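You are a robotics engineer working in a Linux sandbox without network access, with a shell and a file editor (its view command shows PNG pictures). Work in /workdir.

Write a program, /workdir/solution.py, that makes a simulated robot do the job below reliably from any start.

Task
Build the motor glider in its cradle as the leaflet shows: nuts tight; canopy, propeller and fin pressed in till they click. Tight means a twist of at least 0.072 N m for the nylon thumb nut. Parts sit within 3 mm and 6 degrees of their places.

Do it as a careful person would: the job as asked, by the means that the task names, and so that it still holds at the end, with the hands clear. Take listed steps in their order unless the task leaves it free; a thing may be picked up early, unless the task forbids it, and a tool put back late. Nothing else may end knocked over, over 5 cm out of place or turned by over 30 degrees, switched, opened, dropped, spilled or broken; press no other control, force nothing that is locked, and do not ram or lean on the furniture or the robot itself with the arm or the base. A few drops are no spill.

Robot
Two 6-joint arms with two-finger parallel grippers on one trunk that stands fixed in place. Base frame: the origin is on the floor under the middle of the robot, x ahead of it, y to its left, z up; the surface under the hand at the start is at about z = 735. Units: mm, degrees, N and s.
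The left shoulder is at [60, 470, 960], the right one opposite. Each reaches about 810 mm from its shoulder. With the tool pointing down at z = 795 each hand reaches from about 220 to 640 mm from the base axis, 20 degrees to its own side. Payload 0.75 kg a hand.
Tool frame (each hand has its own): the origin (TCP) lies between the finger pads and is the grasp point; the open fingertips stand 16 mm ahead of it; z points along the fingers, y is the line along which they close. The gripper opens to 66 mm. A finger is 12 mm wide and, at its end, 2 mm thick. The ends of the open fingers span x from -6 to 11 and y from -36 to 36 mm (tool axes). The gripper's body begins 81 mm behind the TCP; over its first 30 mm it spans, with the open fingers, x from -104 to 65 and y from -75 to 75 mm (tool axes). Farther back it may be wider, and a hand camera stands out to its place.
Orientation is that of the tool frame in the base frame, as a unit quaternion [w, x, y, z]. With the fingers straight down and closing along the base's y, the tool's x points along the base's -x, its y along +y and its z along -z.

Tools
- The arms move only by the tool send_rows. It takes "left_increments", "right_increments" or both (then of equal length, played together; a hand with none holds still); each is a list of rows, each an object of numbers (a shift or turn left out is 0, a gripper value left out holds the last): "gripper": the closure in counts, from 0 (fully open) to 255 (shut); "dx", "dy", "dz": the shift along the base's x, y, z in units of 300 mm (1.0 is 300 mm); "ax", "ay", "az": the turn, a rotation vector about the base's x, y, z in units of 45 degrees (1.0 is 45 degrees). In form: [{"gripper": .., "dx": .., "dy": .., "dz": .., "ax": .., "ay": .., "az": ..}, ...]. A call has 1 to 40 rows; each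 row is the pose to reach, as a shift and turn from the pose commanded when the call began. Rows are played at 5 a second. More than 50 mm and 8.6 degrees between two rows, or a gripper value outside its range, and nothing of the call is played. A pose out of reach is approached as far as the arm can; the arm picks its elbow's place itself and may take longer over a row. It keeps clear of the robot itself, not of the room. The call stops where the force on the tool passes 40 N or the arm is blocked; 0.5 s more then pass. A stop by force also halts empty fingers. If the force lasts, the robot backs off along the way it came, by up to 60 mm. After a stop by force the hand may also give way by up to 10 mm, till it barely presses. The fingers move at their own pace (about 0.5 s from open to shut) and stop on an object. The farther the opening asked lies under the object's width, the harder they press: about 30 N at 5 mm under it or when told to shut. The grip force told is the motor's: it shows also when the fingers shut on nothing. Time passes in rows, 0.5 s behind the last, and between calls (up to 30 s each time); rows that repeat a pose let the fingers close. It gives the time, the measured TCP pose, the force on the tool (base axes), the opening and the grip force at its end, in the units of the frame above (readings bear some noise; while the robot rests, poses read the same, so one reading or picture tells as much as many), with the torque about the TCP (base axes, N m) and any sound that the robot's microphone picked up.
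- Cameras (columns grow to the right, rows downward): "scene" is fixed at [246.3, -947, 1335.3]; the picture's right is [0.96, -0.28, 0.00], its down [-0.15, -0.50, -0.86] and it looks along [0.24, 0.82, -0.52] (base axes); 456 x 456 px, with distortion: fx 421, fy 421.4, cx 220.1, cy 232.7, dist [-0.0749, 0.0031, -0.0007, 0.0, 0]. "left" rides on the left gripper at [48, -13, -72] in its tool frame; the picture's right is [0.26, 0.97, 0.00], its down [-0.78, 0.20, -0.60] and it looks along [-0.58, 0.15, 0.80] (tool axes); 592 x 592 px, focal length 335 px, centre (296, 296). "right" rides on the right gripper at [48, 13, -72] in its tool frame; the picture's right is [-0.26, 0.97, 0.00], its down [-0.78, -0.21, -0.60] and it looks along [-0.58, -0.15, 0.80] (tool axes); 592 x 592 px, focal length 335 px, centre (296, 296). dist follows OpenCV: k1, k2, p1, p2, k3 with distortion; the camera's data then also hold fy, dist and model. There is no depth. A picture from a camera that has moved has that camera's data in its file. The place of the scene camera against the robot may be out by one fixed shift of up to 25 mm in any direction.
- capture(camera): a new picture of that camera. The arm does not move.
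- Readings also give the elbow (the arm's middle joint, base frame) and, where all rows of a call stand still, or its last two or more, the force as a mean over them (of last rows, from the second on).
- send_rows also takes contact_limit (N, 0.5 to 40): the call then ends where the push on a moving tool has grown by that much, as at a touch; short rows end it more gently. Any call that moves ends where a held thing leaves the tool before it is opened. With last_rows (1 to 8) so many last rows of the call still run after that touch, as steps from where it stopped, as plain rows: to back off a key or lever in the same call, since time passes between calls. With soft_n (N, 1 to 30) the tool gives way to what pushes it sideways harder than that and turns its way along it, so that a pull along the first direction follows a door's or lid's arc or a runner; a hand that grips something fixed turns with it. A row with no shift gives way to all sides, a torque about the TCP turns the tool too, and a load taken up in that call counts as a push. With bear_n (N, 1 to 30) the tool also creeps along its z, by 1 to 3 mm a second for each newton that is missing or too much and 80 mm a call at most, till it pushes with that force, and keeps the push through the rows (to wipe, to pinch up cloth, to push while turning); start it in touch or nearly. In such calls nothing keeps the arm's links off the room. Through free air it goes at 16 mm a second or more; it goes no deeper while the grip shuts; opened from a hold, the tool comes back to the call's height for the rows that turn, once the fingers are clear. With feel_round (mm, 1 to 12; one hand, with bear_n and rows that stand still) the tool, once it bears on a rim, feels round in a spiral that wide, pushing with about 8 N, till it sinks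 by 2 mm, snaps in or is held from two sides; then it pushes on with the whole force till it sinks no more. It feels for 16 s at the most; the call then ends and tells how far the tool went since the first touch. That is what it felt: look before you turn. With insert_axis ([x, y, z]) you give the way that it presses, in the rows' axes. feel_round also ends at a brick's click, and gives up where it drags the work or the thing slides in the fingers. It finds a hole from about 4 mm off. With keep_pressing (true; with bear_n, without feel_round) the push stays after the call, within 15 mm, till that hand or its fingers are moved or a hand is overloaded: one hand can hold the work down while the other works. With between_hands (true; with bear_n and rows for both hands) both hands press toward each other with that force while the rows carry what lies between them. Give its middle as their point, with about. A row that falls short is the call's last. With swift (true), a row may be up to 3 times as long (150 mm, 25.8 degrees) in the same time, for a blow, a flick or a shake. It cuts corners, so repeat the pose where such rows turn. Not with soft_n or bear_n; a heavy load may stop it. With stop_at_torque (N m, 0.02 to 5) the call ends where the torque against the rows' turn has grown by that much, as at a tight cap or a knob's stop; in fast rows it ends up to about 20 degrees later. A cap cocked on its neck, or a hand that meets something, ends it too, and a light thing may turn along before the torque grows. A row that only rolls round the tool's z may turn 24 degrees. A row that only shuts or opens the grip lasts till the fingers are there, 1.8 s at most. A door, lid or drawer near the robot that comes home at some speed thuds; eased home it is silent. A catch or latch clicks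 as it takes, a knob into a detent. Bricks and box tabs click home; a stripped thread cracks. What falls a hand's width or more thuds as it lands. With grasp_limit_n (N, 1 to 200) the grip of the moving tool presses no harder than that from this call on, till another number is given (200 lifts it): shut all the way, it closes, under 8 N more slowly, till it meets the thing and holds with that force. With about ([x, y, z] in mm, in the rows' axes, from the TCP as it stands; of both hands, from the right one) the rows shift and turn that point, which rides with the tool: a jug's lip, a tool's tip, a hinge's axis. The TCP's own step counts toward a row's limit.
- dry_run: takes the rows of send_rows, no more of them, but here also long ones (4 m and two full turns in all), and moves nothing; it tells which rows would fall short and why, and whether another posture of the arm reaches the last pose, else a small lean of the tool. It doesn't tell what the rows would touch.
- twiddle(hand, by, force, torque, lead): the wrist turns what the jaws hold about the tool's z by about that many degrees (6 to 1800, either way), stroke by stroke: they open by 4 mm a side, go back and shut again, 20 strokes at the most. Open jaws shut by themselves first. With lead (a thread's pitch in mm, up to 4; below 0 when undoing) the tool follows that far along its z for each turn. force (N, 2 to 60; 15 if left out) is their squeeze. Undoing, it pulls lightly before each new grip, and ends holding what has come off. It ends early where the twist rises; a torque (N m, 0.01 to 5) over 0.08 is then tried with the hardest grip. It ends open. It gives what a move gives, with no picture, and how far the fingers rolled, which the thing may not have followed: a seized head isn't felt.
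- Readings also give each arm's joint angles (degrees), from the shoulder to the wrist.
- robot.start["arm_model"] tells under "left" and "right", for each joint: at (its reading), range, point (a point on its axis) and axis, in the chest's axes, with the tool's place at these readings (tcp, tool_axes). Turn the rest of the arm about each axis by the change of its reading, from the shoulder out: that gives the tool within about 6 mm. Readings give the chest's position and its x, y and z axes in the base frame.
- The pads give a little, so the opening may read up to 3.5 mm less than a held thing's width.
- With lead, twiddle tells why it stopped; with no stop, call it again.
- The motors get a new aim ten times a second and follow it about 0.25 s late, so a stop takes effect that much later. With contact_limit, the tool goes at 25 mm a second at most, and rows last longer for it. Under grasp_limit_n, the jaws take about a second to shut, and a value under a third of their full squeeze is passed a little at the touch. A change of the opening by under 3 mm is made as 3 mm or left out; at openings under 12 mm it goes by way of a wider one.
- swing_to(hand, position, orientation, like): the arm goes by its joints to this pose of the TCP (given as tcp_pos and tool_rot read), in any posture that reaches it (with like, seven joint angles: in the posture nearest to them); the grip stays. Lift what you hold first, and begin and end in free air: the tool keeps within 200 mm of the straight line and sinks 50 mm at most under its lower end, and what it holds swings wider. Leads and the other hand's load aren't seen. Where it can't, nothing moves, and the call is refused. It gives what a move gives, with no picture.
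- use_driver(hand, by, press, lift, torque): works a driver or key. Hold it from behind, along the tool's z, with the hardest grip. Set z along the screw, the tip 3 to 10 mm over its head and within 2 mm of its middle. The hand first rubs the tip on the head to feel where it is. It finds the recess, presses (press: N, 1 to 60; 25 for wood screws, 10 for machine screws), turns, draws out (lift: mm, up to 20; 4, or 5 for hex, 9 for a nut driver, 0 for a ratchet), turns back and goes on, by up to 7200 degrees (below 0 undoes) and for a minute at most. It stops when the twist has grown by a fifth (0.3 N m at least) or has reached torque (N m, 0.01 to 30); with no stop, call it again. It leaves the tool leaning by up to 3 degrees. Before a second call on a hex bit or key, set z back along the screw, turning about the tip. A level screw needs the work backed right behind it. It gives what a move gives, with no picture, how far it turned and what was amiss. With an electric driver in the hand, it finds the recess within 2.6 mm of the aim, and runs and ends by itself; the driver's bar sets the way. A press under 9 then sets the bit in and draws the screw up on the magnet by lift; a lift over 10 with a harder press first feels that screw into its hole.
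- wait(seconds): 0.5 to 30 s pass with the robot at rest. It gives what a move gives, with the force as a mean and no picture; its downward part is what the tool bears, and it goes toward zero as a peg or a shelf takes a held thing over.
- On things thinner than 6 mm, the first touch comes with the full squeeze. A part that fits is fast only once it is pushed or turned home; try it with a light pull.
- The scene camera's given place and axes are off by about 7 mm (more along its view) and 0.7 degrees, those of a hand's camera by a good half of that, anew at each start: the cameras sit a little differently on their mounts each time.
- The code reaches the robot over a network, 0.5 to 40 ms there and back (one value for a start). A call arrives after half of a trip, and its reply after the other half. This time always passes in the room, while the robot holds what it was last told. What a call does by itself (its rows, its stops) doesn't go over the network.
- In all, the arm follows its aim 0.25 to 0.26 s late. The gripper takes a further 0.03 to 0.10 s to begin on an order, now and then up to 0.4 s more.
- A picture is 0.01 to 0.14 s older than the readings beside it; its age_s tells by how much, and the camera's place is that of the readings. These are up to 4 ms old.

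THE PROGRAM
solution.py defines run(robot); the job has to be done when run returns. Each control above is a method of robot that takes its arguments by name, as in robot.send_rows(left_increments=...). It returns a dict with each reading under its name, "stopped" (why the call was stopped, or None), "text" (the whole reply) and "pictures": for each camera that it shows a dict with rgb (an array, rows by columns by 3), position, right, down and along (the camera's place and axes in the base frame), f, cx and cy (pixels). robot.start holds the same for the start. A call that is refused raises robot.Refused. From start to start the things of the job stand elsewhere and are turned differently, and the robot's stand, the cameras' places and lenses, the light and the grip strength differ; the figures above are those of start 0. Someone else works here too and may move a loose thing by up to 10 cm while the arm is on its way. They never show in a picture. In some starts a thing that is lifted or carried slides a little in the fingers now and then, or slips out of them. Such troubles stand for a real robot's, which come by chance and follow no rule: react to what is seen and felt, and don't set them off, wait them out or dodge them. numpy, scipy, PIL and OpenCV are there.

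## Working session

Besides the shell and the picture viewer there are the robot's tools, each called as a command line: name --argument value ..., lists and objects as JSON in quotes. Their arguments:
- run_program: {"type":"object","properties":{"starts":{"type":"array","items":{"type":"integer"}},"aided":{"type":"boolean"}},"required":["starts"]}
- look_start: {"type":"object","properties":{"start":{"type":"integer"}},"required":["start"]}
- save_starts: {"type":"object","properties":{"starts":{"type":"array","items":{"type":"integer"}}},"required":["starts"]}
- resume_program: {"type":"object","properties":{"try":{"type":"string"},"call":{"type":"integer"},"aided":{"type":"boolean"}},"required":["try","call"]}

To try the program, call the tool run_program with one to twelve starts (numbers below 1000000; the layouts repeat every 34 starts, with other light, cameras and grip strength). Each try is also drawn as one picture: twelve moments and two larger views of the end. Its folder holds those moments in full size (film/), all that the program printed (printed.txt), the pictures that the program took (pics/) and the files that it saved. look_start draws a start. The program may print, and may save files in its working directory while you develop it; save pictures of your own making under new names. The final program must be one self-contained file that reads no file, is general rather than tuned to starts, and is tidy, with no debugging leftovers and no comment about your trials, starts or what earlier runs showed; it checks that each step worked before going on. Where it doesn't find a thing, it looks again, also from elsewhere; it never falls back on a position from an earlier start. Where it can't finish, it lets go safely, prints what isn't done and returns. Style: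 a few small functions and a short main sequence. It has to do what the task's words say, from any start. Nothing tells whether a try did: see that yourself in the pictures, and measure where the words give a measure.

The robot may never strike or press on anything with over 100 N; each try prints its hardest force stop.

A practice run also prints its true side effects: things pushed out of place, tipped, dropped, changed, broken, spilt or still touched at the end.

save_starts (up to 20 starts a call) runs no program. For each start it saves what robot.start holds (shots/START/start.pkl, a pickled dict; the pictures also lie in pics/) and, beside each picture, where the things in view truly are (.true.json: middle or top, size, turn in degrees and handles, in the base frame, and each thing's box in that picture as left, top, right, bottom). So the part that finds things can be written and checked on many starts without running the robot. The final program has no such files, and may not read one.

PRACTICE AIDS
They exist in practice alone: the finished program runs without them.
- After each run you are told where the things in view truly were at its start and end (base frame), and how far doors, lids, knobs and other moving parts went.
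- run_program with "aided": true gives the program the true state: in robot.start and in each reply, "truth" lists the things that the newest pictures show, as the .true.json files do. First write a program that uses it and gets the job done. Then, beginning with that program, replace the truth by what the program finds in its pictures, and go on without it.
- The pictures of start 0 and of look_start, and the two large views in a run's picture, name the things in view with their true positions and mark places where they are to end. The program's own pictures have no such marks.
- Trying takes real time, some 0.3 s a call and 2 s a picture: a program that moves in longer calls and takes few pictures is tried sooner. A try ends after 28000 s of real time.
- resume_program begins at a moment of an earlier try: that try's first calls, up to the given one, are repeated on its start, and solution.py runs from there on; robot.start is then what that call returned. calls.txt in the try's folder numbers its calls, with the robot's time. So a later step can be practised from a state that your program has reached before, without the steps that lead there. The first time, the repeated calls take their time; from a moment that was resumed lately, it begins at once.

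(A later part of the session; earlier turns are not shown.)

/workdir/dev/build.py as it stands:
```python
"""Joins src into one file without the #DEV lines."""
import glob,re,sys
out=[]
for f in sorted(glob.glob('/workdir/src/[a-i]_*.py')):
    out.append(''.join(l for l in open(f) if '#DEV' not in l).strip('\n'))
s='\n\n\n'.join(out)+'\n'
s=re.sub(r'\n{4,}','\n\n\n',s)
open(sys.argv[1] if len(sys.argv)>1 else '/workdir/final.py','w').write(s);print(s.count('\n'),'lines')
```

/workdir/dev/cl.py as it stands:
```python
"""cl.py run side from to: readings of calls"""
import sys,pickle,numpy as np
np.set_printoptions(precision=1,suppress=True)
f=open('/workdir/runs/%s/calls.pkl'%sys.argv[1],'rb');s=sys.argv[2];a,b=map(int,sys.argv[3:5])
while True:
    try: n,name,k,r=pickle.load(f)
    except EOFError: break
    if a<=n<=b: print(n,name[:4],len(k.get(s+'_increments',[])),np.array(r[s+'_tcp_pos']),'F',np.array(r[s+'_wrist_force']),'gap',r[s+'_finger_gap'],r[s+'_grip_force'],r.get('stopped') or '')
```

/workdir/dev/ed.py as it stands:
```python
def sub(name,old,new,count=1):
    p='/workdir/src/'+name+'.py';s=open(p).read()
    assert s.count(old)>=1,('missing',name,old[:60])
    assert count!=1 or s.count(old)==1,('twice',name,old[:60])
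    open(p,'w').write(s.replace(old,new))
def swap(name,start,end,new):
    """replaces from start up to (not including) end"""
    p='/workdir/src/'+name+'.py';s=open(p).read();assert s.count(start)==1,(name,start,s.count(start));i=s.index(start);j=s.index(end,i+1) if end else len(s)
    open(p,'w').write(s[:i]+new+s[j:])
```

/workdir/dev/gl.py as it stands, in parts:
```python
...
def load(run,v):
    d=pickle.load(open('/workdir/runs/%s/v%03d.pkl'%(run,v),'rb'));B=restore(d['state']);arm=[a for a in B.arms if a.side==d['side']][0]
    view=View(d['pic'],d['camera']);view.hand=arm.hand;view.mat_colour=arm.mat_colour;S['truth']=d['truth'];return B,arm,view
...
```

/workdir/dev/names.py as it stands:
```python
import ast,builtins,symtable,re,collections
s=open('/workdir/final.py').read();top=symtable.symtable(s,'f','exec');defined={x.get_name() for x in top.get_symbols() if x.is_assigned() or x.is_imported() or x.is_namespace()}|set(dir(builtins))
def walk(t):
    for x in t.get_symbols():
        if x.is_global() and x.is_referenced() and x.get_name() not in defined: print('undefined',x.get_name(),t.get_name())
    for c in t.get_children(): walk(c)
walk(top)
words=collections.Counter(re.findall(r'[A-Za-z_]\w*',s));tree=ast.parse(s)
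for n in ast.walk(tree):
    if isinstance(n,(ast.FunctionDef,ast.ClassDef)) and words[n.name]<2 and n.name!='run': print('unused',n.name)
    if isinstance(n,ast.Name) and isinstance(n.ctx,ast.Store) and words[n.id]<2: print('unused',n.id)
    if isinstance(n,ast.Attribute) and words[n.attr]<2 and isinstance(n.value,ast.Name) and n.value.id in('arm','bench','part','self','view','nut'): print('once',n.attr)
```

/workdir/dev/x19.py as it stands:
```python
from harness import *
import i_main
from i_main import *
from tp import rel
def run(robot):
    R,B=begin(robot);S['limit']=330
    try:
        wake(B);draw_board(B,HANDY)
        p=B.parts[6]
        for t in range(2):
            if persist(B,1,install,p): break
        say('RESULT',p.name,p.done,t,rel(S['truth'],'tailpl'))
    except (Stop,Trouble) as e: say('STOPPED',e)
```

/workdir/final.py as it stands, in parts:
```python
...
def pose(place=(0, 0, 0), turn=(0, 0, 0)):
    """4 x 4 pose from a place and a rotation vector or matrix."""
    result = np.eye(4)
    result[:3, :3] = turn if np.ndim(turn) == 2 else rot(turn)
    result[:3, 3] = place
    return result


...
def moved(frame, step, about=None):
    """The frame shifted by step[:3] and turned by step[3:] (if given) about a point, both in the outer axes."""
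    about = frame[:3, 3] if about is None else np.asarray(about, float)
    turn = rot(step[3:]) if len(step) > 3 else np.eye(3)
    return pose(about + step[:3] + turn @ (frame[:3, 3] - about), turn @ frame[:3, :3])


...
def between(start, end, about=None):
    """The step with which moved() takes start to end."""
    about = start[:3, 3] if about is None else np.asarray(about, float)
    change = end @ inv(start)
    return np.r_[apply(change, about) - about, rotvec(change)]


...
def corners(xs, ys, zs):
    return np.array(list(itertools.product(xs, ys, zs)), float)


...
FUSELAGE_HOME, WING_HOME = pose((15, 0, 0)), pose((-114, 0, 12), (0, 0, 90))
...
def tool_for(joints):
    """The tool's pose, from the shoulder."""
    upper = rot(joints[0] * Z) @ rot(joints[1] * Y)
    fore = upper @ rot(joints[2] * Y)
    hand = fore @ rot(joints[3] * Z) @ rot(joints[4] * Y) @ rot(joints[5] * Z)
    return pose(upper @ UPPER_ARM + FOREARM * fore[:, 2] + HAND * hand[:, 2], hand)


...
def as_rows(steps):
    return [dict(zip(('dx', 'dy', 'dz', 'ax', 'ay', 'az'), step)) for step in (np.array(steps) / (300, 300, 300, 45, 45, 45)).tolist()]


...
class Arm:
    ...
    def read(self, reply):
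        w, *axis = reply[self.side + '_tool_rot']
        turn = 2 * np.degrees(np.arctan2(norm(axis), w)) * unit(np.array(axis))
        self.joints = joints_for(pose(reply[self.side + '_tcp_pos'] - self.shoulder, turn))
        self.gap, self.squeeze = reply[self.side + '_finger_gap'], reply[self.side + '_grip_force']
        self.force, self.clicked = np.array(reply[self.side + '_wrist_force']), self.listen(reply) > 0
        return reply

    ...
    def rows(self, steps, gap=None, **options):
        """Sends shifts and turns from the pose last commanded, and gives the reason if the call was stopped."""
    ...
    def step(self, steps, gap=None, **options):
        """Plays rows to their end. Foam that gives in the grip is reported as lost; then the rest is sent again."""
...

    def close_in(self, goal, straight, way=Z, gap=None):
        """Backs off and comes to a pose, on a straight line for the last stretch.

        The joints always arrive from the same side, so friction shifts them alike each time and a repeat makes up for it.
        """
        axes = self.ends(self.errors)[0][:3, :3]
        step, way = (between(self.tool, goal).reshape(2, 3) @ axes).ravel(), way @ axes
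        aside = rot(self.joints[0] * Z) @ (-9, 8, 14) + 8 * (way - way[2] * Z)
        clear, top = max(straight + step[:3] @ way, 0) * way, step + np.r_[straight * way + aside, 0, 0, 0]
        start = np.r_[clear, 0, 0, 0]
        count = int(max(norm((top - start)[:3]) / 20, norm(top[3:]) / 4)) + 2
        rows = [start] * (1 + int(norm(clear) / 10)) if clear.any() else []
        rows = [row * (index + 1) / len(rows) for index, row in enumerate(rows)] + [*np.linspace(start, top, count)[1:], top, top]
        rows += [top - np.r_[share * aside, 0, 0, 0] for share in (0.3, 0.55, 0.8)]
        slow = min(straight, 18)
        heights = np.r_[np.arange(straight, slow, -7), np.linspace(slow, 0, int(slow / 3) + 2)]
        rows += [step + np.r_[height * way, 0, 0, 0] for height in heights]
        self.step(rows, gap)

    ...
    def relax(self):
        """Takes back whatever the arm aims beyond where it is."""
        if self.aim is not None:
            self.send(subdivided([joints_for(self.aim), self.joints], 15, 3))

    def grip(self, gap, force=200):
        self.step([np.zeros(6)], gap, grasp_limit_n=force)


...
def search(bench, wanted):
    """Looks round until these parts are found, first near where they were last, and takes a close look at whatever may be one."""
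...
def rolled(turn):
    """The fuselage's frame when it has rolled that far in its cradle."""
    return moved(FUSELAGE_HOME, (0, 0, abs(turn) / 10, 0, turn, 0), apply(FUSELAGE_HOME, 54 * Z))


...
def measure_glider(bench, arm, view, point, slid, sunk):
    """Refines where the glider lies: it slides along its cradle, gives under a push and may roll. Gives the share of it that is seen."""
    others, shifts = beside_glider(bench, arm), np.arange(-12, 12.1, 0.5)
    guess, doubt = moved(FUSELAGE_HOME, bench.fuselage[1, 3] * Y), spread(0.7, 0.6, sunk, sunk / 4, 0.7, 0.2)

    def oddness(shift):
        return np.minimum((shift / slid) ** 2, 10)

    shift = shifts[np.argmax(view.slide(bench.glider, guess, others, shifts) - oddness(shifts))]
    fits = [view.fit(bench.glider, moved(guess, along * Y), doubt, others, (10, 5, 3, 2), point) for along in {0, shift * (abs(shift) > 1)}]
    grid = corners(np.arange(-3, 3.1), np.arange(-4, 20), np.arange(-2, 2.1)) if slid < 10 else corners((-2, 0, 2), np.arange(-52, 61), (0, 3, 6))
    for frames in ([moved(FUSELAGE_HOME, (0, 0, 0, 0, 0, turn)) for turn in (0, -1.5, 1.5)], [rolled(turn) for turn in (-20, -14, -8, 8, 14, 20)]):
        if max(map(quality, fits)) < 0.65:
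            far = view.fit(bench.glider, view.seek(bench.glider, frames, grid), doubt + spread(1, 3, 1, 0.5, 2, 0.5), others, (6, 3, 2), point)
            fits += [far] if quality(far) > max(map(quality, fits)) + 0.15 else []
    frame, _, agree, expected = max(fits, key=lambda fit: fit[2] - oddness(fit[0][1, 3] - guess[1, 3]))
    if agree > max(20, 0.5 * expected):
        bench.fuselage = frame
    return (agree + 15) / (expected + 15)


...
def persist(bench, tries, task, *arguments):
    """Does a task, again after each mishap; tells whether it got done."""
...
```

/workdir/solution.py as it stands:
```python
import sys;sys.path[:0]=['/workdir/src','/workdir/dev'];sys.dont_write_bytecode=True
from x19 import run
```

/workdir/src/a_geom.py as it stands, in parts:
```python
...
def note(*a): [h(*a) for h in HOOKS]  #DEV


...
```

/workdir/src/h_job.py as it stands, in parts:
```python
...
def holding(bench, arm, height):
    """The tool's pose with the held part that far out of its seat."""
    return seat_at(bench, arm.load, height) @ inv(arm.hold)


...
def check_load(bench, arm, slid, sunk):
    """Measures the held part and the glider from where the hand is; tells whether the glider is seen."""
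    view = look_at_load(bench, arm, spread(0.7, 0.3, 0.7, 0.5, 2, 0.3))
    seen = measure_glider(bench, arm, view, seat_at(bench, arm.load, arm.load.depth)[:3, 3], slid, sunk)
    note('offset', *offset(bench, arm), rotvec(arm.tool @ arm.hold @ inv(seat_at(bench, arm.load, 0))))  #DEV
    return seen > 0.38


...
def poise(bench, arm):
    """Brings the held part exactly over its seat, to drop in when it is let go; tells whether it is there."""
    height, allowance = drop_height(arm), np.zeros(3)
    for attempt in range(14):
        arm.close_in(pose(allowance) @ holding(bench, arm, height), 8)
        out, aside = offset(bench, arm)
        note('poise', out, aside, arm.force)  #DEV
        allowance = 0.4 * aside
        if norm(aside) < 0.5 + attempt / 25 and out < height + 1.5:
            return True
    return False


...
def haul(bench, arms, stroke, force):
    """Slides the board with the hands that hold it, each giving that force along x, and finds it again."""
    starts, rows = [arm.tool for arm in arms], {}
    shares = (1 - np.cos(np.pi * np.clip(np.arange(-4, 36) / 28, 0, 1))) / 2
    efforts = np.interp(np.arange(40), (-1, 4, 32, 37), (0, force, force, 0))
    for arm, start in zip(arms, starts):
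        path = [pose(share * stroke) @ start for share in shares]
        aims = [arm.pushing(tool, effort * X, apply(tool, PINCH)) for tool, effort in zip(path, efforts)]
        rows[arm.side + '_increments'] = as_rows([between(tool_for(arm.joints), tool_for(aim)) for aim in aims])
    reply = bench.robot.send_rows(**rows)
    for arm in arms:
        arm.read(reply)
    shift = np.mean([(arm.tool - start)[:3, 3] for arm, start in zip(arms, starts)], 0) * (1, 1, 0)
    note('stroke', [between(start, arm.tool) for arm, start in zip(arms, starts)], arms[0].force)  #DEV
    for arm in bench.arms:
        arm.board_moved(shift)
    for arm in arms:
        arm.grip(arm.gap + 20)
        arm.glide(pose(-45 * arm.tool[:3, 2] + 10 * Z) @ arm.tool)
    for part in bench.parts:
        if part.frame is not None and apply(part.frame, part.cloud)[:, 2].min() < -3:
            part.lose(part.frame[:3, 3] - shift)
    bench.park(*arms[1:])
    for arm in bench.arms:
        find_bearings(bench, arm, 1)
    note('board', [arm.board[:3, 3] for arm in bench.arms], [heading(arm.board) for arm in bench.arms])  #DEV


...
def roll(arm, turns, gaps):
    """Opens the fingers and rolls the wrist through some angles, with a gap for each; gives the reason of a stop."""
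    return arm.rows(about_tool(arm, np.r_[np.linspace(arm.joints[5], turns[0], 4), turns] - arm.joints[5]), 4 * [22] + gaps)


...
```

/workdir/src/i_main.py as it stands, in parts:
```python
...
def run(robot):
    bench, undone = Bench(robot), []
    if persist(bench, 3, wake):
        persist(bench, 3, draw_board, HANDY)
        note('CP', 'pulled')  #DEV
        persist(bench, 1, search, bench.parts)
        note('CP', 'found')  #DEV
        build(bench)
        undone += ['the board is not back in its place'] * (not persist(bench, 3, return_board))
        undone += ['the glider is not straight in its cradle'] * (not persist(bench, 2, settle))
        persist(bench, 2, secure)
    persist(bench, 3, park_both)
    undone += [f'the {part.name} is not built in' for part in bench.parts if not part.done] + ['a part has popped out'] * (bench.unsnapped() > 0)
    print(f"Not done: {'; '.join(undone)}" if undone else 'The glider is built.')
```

```bash
cd /workdir/dev; cat > t21.py <<'EOF'
import pickle,sys,glob,numpy as np
np.set_printoptions(precision=1,suppress=True,linewidth=200)
def calls(d):
    f=open(d+'/calls.pkl','rb');o=[]
    try:
        while 1:o.append(pickle.load(f))
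    except EOFError: return o
for d in sorted(sum([glob.glob('/workdir/runs/'+a+'*') for a in sys.argv[1:]],[])):
    try: L=open(d+'/log.txt').read().split('\n');C={c[0]:c for c in calls(d)}
    except Exception: continue
    for i,l in enumerate(L):
        if 'seated tailplane' in l:
            p=[m for m in L[max(i-8,0):i] if ' poise ' in m]
            if p and 'seated' not in L[i-3]:
                n=int(p[-1].split()[0]);side='right' if 'right_increments' in C[n][2] else 'left'
                a,b=[np.array(C[k][3][side+'_tcp_pos']) for k in (n,n+1)];k=len([m for m in L[max(i-30,0):i] if ' poise ' in m])
                print(d[-12:],k,' '.join(p[-1].split()[4:8]),'creep',b-a,'gap',C[n][3][side+'_finger_gap'],'dt %.1f'%(C[n+1][3]['time']-C[n][3]['time']),' '.join(l.split()[5:9]))
EOF
python t21.py 054 052 048 053
```

```text
048_start188 3 4.48 [-0.32 0.17 0. creep [ 1.1 -0.7 -2.8] gap 46.2 dt 4.2 (316, 342) (316, 342)
048_start189 6 4.10 [-0.28 -0.22 0. creep [ 0.9 -0.1 -1.6] gap 45.5 dt 5.7 (314, 339) (314, 339)
048_start190 1 4.82 [ 0.15 -0.3 creep [ 1.2 -0.1 -0.7] gap 46.9 dt 2.9 (295, 320) (295, 320)
048_start191 3 4.53 [-0.07 -0.38 0. creep [ 2.  -0.3 -2.2] gap 46.2 dt 5.0 (289, 325) (290, 326)
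048_start193 2 4.15 [-0.44 -0.15 0. creep [ 0.6  0.  -1.8] gap 46.9 dt 3.4 (285, 311) (285, 311)
048_start194 3 4.54 [-0.41 -0.37 0. creep [ 0.3  0.  -1.3] gap 47.3 dt 4.6 (288, 319) (288, 319)
048_start196 5 4.49 [-0.5 -0.1 0. creep [ 0.6  0.2 -1.3] gap 46.9 dt 4.6 (312, 338) (312, 338)
048_start198 3 4.08 [-0.15 -0.1 0. creep [ 2.3 -0.1 -0.6] gap 46.1 dt 3.9 (296, 334) (296, 334)
048_start204 3 4.58 [0.38 0.16 0. creep [ 0.1  0.1 -0.9] gap 46.4 dt 5.3 (280, 310) (280, 310)
052_start243 7 4.57 [0.28 0.03 0. creep [ 0.2 -0.3 -2.3] gap 46.4 dt 3.9 (313, 342) (313, 342)
052_start247 2 4.47 [-0.4 -0. 0. creep [ 1.3  0.6 -1.6] gap 46.3 dt 6.3 (290, 318) (291, 319)
052_start247 3 4.24 [-0.1 -0.16 0. creep [1.6 0.6 0.1] gap 58.4 dt 0.7 (14, 321) (17, 328)
052_start266 3 5.17 [0.31 0.15 0. creep [ 1.  -0.1 -0.6] gap 46.7 dt 3.5 (289, 318) (289, 318)
053_start272 7 4.98 [ 0.5 -0.4 creep [-0.4 -0.9 -1.6] gap 47.0 dt 3.5 (80, 346) (309, 333)
053_start272 5 5.24 [0. 0.2 0. creep [ 2.3 -2.7 -8.2] gap 57.4 dt 0.9 (4, 339) (10, 344)
053_start273 4 4.42 [0.1 0. 0. creep [ 1.4 -0.2 -0.4] gap 46.6 dt 3.8 (310, 312) (310, 312)
053_start274 4 4.33 [0.2 0.5 0. creep [ 1.4 -0.3 -1.3] gap 47.4 dt 3.0 (315, 338) (315, 338)
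053_start275 6 4.04 [-0.2 0.4 0. creep [ 0.7  0.6 -0.9] gap 47.2 dt 3.5 (253, 335) (253, 335)
053_start276 13 4.15 [-0.3 0.3 0. creep [ 1.8 -1.  -1.8] gap 46.2 dt 4.2 (67, 372) (323, 350)
053_start277 2 4.60 [0. 0. 0.] creep [ 0.  -0.3 -2.5] gap 46.4 dt 4.1 (306, 328) (306, 328)
053_start278 4 4.73 [-0.5 0.4 0. creep [ 0.7 -0.7 -1.8] gap 47.4 dt 3.5 (270, 322) (271, 322)
053_start279 4 4.09 [-0.2 0.2 0. creep [ 1.5 -1.6 -0.8] gap 46.9 dt 3.5 (326, 339) (328, 339)
053_start279 3 4.86 [-0.5 -0.2 0. creep [ 0.4 -0.2 -0.8] gap 58.5 dt 0.9 (5, 312) (9, 330)
053_start280 15 4.53 [-0.3 -0.2 0. creep [ 1.1  0.8 -2.2] gap 46.2 dt 3.1 (321, 343) (320, 342)
053_start282 4 4.87 [ 0.3 -0.4 creep [ 0.8  0.3 -1.5] gap 46.7 dt 2.9 (240, 322) (243, 323)
053_start283 4 4.12 [-0.4 0. 0. creep [ 2.2 -0.1 -1.5] gap 46.5 dt 4.7 (63, 379) (292, 313)
054_start284 3 4.87 [0.2 0.1 0. creep [ 0.9 -0.1 -1.7] gap 47.3 dt 2.9 (306, 331) (306, 331)
054_start285 4 6.88 [ 0.1 -0.3 creep [ 0.4  1.3 -0.8] gap 45.2 dt 4.0 (305, 331) (305, 331)
054_start286 5 5.54 [-0.3 -0.3 0. creep [ 1.1 -0.3 -2.3] gap 46.0 dt 2.9 (304, 329) (304, 329)
054_start287 1 5.93 [-0.2 -0.4 0. creep [ 0.7 -1.6 -1.9] gap 45.8 dt 3.0 (13, 331) (27, 330)
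054_start288 12 4.96 [ 0.6 -0.6 creep [-0.2  0.3 -3.2] gap 46.4 dt 5.1 (245, 320) (245, 320)
054_start289 3 7.14 [-0.4 -0.2 0. creep [ 1.2 -0.6 -0.7] gap 46.2 dt 4.2 (243, 307) (244, 307)
054_start290 7 4.20 [-0.1 -0.5 0. creep [ 1.5  1.5 -1.2] gap 47.1 dt 3.8 (306, 332) (306, 332)
054_start291 3 5.44 [ 0. -0.5 creep [ 1.3 -0.2 -2. ] gap 46.4 dt 4.1 (296, 326) (297, 327)
054_start292 3 5.88 [-0.1 -0. 0. creep [ 1.7  1.2 -0.7] gap 46.0 dt 5.2 (308, 334) (308, 334)
054_start293 9 4.61 [0.2 0.4 0. creep [ 0.7 -0.5 -2. ] gap 46.9 dt 3.5 (299, 325) (300, 326)
054_start294 3 5.59 [ 0.1 -0.1 creep [ 1.2  0.7 -1.2] gap 47.3 dt 3.1 (235, 318) (234, 318)
054_start295 4 6.17 [ 0.2 -0.4 creep [ 0.4 -0.3 -0.3] gap 45.9 dt 3.4 (316, 342) (316, 342)
```

```bash
cd /workdir/dev; sed -n '/^2[4-9] /p;/^3[0-4] /p' ../runs/054_start284/log.txt | cut -c1-200; python cl.py 054_start284 right 24 34;python cl.py 054_start284 left 24 34; grep -h handle ../runs/054*/log.txt ../runs/053*/log.txt | cut -c1-120; python - <<'EOF'
import glob,re,collections,numpy as np
R=collections.defaultdict(list)
for d in sorted(glob.glob('/workdir/runs/04[8]*')+glob.glob('/workdir/runs/05[2]*')):
    L=[l for l in open(d+'/log.txt').read().split('\n') if ' look ' not in l]
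    for i,l in enumerate(L):
        m=re.search(r' offset ([-\d.]+)',l)
        if m and ' glider ' in L[i-1] and ' load ' in L[i-2] and i+1<len(L) and 'rehearsed' in L[i+1]:
            f=max(eval(re.search(r'glider (\[.*?\])',L[i-1])[1]));R[L[i-2].split()[4]].append((round((f[0]+15)/(f[1]+15),2),f[1]))
for k,v in R.items(): print(k,len(v),sorted(v)[:8],np.median(v,0))
EOF
```

```text
24 38s v7 look r new [ 0.9 0.8 0.3 -0.2 -0.3 -0.4] res [-0.1 0.1 -0.1 -0. -0. -0. ]
25 41s v8 rehearsed [-1. -1.4 3.4 0.1 -0.3 -0.2]
26 44s v8 rehearsed [-0.6 0.9 -0.4 0.2 0.1 -0. ]
27 48s v8 arrived [ 0.3 -0.6 -0.7 -0.1 0.1 -0. ] [-2.2 -3.6 1.4]
28 49s v8 handle right 20.10 [ 0.8 0.4 -1.1 -0.1 0.1 0. ]
29 58s v8 stroke [array([-143.9, -0.5, -0.1, 0.1, -0.5, 2.9])] [ 0. 8.3 -0.2]
34 69s v8 look l new [ 9.4 4.7 -0.6 0.2 0.1 -2.7] res [ 0. -0. -0. 0. 0. -0.]
34 69s v9 squares [322, 16, 31, 153, 190]
25 send 12 [516.5 -19.2 821.4] F [-3.2 -2.9  1.1] gap 40.1 0.1 
26 send 14 [517.  -17.  817.7] F [-2.2 -4.2  1.2] gap 40.1 0.0 
27 send 16 [534.1 -18.5 798.3] F [-2.2 -3.6  1.4] gap 40.1 0.1 
28 send 1 [534.6 -17.5 797.9] F [-4.2 -4.4  0.4] gap 20.1 26.6 
29 send 40 [389.7 -18.5 796.9] F [ 0.   8.3 -0.2] gap 20.1 27.6 
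30 send 1 [397.1 -25.7 796.2] F [-1.2  2.5 -1.6] gap 40.1 1.1 
31 send 8 [377.3 -33.4 841.4] F [ 1.1  2.1 -0.2] gap 39.8 0.1 
32 send 25 [ 403.8 -415.3 1092.5] F [-0.7  0.7 -0.5] gap 66.0 0.0 
33 send 0 [ 403.7 -415.6 1092.4] F [-1.4 -0.2 -0.4] gap 66.0 0.1 
25 send 0 [ 403.5  422.  1083.4] F [ 0.4 -0.4 -0.2] gap 66.0 0.1 
26 send 0 [ 403.5  422.  1083.6] F [0.8 0.4 0.1] gap 66.0 0.1 
27 send 0 [ 403.6  421.9 1083.8] F [ 0.6 -0.7  0.5] gap 66.0 0.1 
28 send 0 [ 403.6  421.9 1083.9] F [-0.2 -0.3 -0.5] gap 66.0 0.0 
29 send 0 [ 403.7  421.9 1084.2] F [ 0.  -0.1 -0.2] gap 66.0 0.1 
30 send 0 [ 403.7  421.9 1084.3] F [ 0.5 -0.1  0.1] gap 66.0 0.0 
31 send 0 [ 403.7  421.9 1084.3] F [ 0.3 -0.4  0.2] gap 66.0 0.0 
32 send 0 [ 403.7  421.9 1084.5] F [ 0.4  0.4 -0.2] gap 66.0 0.1 
33 send 12 [317.8 192.3 935.5] F [-0.2 -0.6  0.5] gap 66.0 0.0 
28 49s v8 handle right 20.10 [ 0.8 0.4 -1.1 -0.1 0.1 0. ]
31 64s v8 handle right 19.90 [ 1.3 0.8 0.9 -0.1 -0. -0.1]
29 54s v8 handle right 20.00 [-0.5 0.4 -1.5 -0.4 0. -0.1]
27 45s v8 handle right 20.00 [-0.8 0.3 0.1 0.2 0.1 0.2]
28 49s v8 handle right 19.90 [ 0.4 0.2 -0.9 0.2 -0.1 -0. ]
27 51s v8 handle right 20.00 [-0.4 0.5 -0.2 -0.2 0.4 0.3]
28 49s v8 handle right 19.80 [ 0.1 0.4 1.4 0.2 -0.2 -0. ]
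33 52s v11 handle right 19.80 [-0.8 0.4 -0.4 -0.1 0.1 0. ]
29 54s v8 handle right 19.90 [ 0.8 -0.1 -0. 0.1 0.1 -0.1]
28 51s v8 handle left 20.00 [-0.1 0.2 0.8 0.2 -0.1 -0.1]
28 52s v8 handle right 20.10 [ 1.6 0.3 -0.3 0. 0.1 0.2]
27 45s v8 handle right 19.80 [ 0.2 0.3 -0.3 -0. -0.3 0. ]
28 49s v8 handle right 19.80 [ 0.7 0.1 -0.3 0. -0.1 -0.1]
27 52s v8 handle right 19.80 [ 0.4 0.6 0.1 -0.1 -0.1 0.1]
28 49s v8 handle right 20.00 [-0.1 0.4 -0.8 0.1 -0. 0.2]
28 50s v8 handle right 20.00 [ 0.1 0.3 -0.5 0.3 0.2 0.1]
29 54s v8 handle left 19.80 [2. 0.4 0.3 0.4 0. 0.1]
27 44s v8 handle right 20.00 [ 0.9 0.6 -0.6 0.1 -0. 0.1]
27 46s v8 handle right 19.80 [-0.9 0.5 0.1 -0. 0.1 -0.1]
43 87s v11 handle right 19.80 [-0.4 0.5 0.5 -0.1 0. -0.2]
63 133s v16 handle right 19.80 [-0.2 0.3 -0.3 -0.2 -0.1 0.1]
27 50s v8 handle right 19.80 [-0.5 0.5 -0.1 0.1 0.2 0.2]
battery 16 [(0.61, 134), (0.91, 144), (0.97, 126), (0.99, 120), (0.99, 138), (0.99, 148), (0.99, 153), (0.99, 165)] [  0.99 161.5 ]
receiver 24 [(0.88, 187), (0.88, 206), (0.9, 79), (0.91, 213), (0.92, 72), (0.94, 93), (0.95, 79), (0.95, 87)] [ 0.955 95.5  ]
servo 29 [(0.85, 164), (0.96, 109), (0.96, 109), (0.98, 174), (0.99, 97), (0.99, 98), (0.99, 111), (0.99, 112)] [  0.99 121.  ]
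canopy 17 [(0.85, 160), (0.9, 67), (0.91, 66), (0.92, 103), (0.93, 160), (0.94, 66), (0.95, 51), (0.95, 63)] [ 0.95 70.  ]
propeller 15 [(0.52, 110), (0.8, 71), (0.8, 97), (0.8, 107), (0.81, 81), (0.81, 100), (0.83, 80), (0.85, 97)] [ 0.85 80.  ]
tailplane 15 [(0.15, 127), (0.81, 124), (0.82, 129), (0.83, 119), (0.85, 128), (0.88, 130), (0.89, 127), (0.9, 120)] [  0.9 127. ]
fin 13 [(0.07, 346), (0.79, 328), (0.85, 330), (0.87, 313), (0.87, 314), (0.88, 326), (0.89, 322), (0.91, 331)] [  0.89 326.  ]
wing 12 [(0.78, 244), (0.89, 198), (0.9, 182), (0.9, 223), (0.9, 237), (0.91, 194), (0.91, 207), (0.92, 208)] [  0.91 211.  ]
nut 31 [(0.06, 365), (0.07, 313), (0.08, 346), (0.09, 227), (0.11, 274), (0.13, 334), (0.24, 411), (0.61, 372)] [  0.8 319. ]
```

```bash
cd /workdir/dev; python - <<'EOF'
import glob,re,collections,numpy as np
for d in sorted(glob.glob('/workdir/runs/04[8]*')+glob.glob('/workdir/runs/05[2]*')):
    L=[l for l in open(d+'/log.txt').read().split('\n') if ' look ' not in l];o=[]
    for i,l in enumerate(L):
        m=re.search(r' offset ([-\d.]+)',l)
        if m and ' glider ' in L[i-1] and ' load ' in L[i-2] and i+1<len(L) and 'rehearsed' in L[i+1]:
            f=max(eval(re.search(r'glider (\[.*?\])',L[i-1])[1]));s=round((f[0]+15)/(f[1]+15),2)
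            if s<0.78 or L[i-2].split()[4]=='nut': o.append((L[i-2].split()[4],L[i-2].split()[2],s))
    print(d[-12:],o)
EOF
```

```text
048_start188 [('nut', 'v115', 0.73), ('nut', 'v131', 0.77)]
048_start189 [('nut', 'v329', 0.89)]
048_start190 [('nut', 'v137', 0.81), ('nut', 'v154', 0.72)]
048_start191 [('nut', 'v101', 0.91), ('nut', 'v110', 0.08), ('nut', 'v115', 0.06), ('nut', 'v127', 0.79)]
048_start192 [('battery', 'v126', 0.61)]
048_start193 []
048_start194 [('nut', 'v94', 0.76), ('nut', 'v104', 0.86)]
048_start195 [('nut', 'v106', 0.91), ('nut', 'v124', 0.64)]
048_start196 [('propeller', 'v65', 0.52), ('nut', 'v98', 0.76), ('nut', 'v111', 0.91)]
048_start197 []
048_start198 [('nut', 'v99', 0.85), ('nut', 'v109', 0.61), ('nut', 'v132', 0.13), ('nut', 'v147', 0.07), ('nut', 'v152', 0.09), ('nut', 'v157', 0.11)]
048_start204 [('nut', 'v102', 0.83), ('nut', 'v113', 0.91)]
052_start243 [('nut', 'v107', 0.8), ('nut', 'v117', 0.24), ('nut', 'v137', 0.85), ('nut', 'v140', 0.84), ('nut', 'v143', 0.81)]
052_start247 [('fin', 'v81', 0.07), ('tailplane', 'v139', 0.15)]
052_start260 []
052_start266 [('nut', 'v105', 0.82), ('nut', 'v116', 0.81), ('nut', 'v120', 0.83)]
```

```bash
cd /workdir/dev; cat > e2.py <<'EOF'
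from ed import *
sub('g_find','''    grid = corners(np.arange(-3, 3.1), np.arange(-4, 20), np.arange(-2, 2.1)) if slid < 10 else corners((-2, 0, 2), np.arange(-52, 61), (0, 3, 6))
    for frames in ([moved(FUSELAGE_HOME, (0, 0, 0, 0, 0, turn)) for turn in (0, -1.5, 1.5)], [rolled(turn) for turn in (-20, -14, -8, 8, 14, 20)]):
''','''    grid, groups = corners(np.arange(-3, 3.1), np.arange(-4, 20), np.arange(-2, 2.1)), [[moved(FUSELAGE_HOME, (0, 0, 0, 0, 0, turn)) for turn in (0, -1.5, 1.5)]]
    if slid > 10:
        grid, groups = corners((-2, 0, 2), np.arange(-52, 61), (0, 3, 6)), groups + [[rolled(turn) for turn in (-20, -14, -8, 8, 14, 20)]]
    for frames in groups:
''')
sub('g_find','''    """Refines where the glider lies: it slides along its cradle, gives under a push and may roll. Gives the share of it that is seen."""''',
'''    """Refines where the glider lies, and gives the share of it that is seen.

    It slides along its cradle and gives under a push; where it may have slid far, it may also have rolled.
    """''')
sub('h_job','return seen > 0.38','return seen > 0.6')
sub('h_job','arm.close_in(pose(allowance) @ holding(bench, arm, height), 8)','arm.close_in(pose(allowance) @ holding(bench, arm, height), 8, pause=7)')
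sub('h_job','and out < height + 1.5:','and out < height + 1:')
sub('d_arm','def close_in(self, goal, straight, way=Z, gap=None):\n        """Backs off and comes to a pose, on a straight line for the last stretch.','def close_in(self, goal, straight, way=Z, pause=0):\n        """Backs off and comes to a pose, on a straight line for the last stretch, and pauses for some rows to come to rest.')
sub('d_arm','''heights = np.r_[np.arange(straight, slow, -7), np.linspace(slow, 0, int(slow / 3) + 2)]
        rows += [step + np.r_[height * way, 0, 0, 0] for height in heights]
        self.step(rows, gap)''','''heights = np.r_[np.arange(straight, slow, -7), np.linspace(slow, 0, int(slow / 3) + 2), np.zeros(pause)]
        self.step(rows + [step + np.r_[height * way, 0, 0, 0] for height in heights])''')
sub('h_job','''        rows[arm.side + '_increments'] = as_rows([between(tool_for(arm.joints), tool_for(aim)) for aim in aims])
    reply = bench.robot.send_rows(**rows)
    for arm in arms:
        arm.read(reply)
''','''        rows[arm.side + '_increments'] = as_rows([between(tool_for(arm.joints), tool_for(aim)) for aim in aims])
        arm.aim = tool_for(aims[-1])
    reply = bench.robot.send_rows(**rows)
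    for arm in arms:
        arm.read(reply)
        arm.aim = None if reply['stopped'] else arm.aim
''')
sub('h_job','''    for arm in arms:
        arm.grip(arm.gap + 20)''','''    for arm in arms:
        arm.relax()
        arm.grip(arm.gap + 20)''')
sub('i_main','''        note('CP', 'found')  #DEV
''','''        note('CP', 'found')  #DEV
        persist(bench, 1, settle)
''')
EOF
python e2.py; grep -n "close_in(" ../src/*.py; cd ..; python dev/build.py; python dev/names.py; sed -i 's/from x[0-9]* import/from x14 import/' solution.py
```

```text
../src/d_arm.py:255:    def close_in(self, goal, straight, way=Z, pause=0):
../src/h_job.py:9:        arm.close_in(goal, straight, way)
../src/h_job.py:19:        arm.close_in(goal, straight, way)
../src/h_job.py:113:    arm.close_in(pose(-Z) @ goal, 12)
../src/h_job.py:217:        arm.close_in(pose(allowance + side * dither) @ holding(bench, arm, height), past + 11, part.way)
../src/h_job.py:236:        arm.close_in(pose(allowance) @ holding(bench, arm, height), 8, pause=7)
../src/h_job.py:270:    arm.close_in(tool, 15)
2499 lines
```

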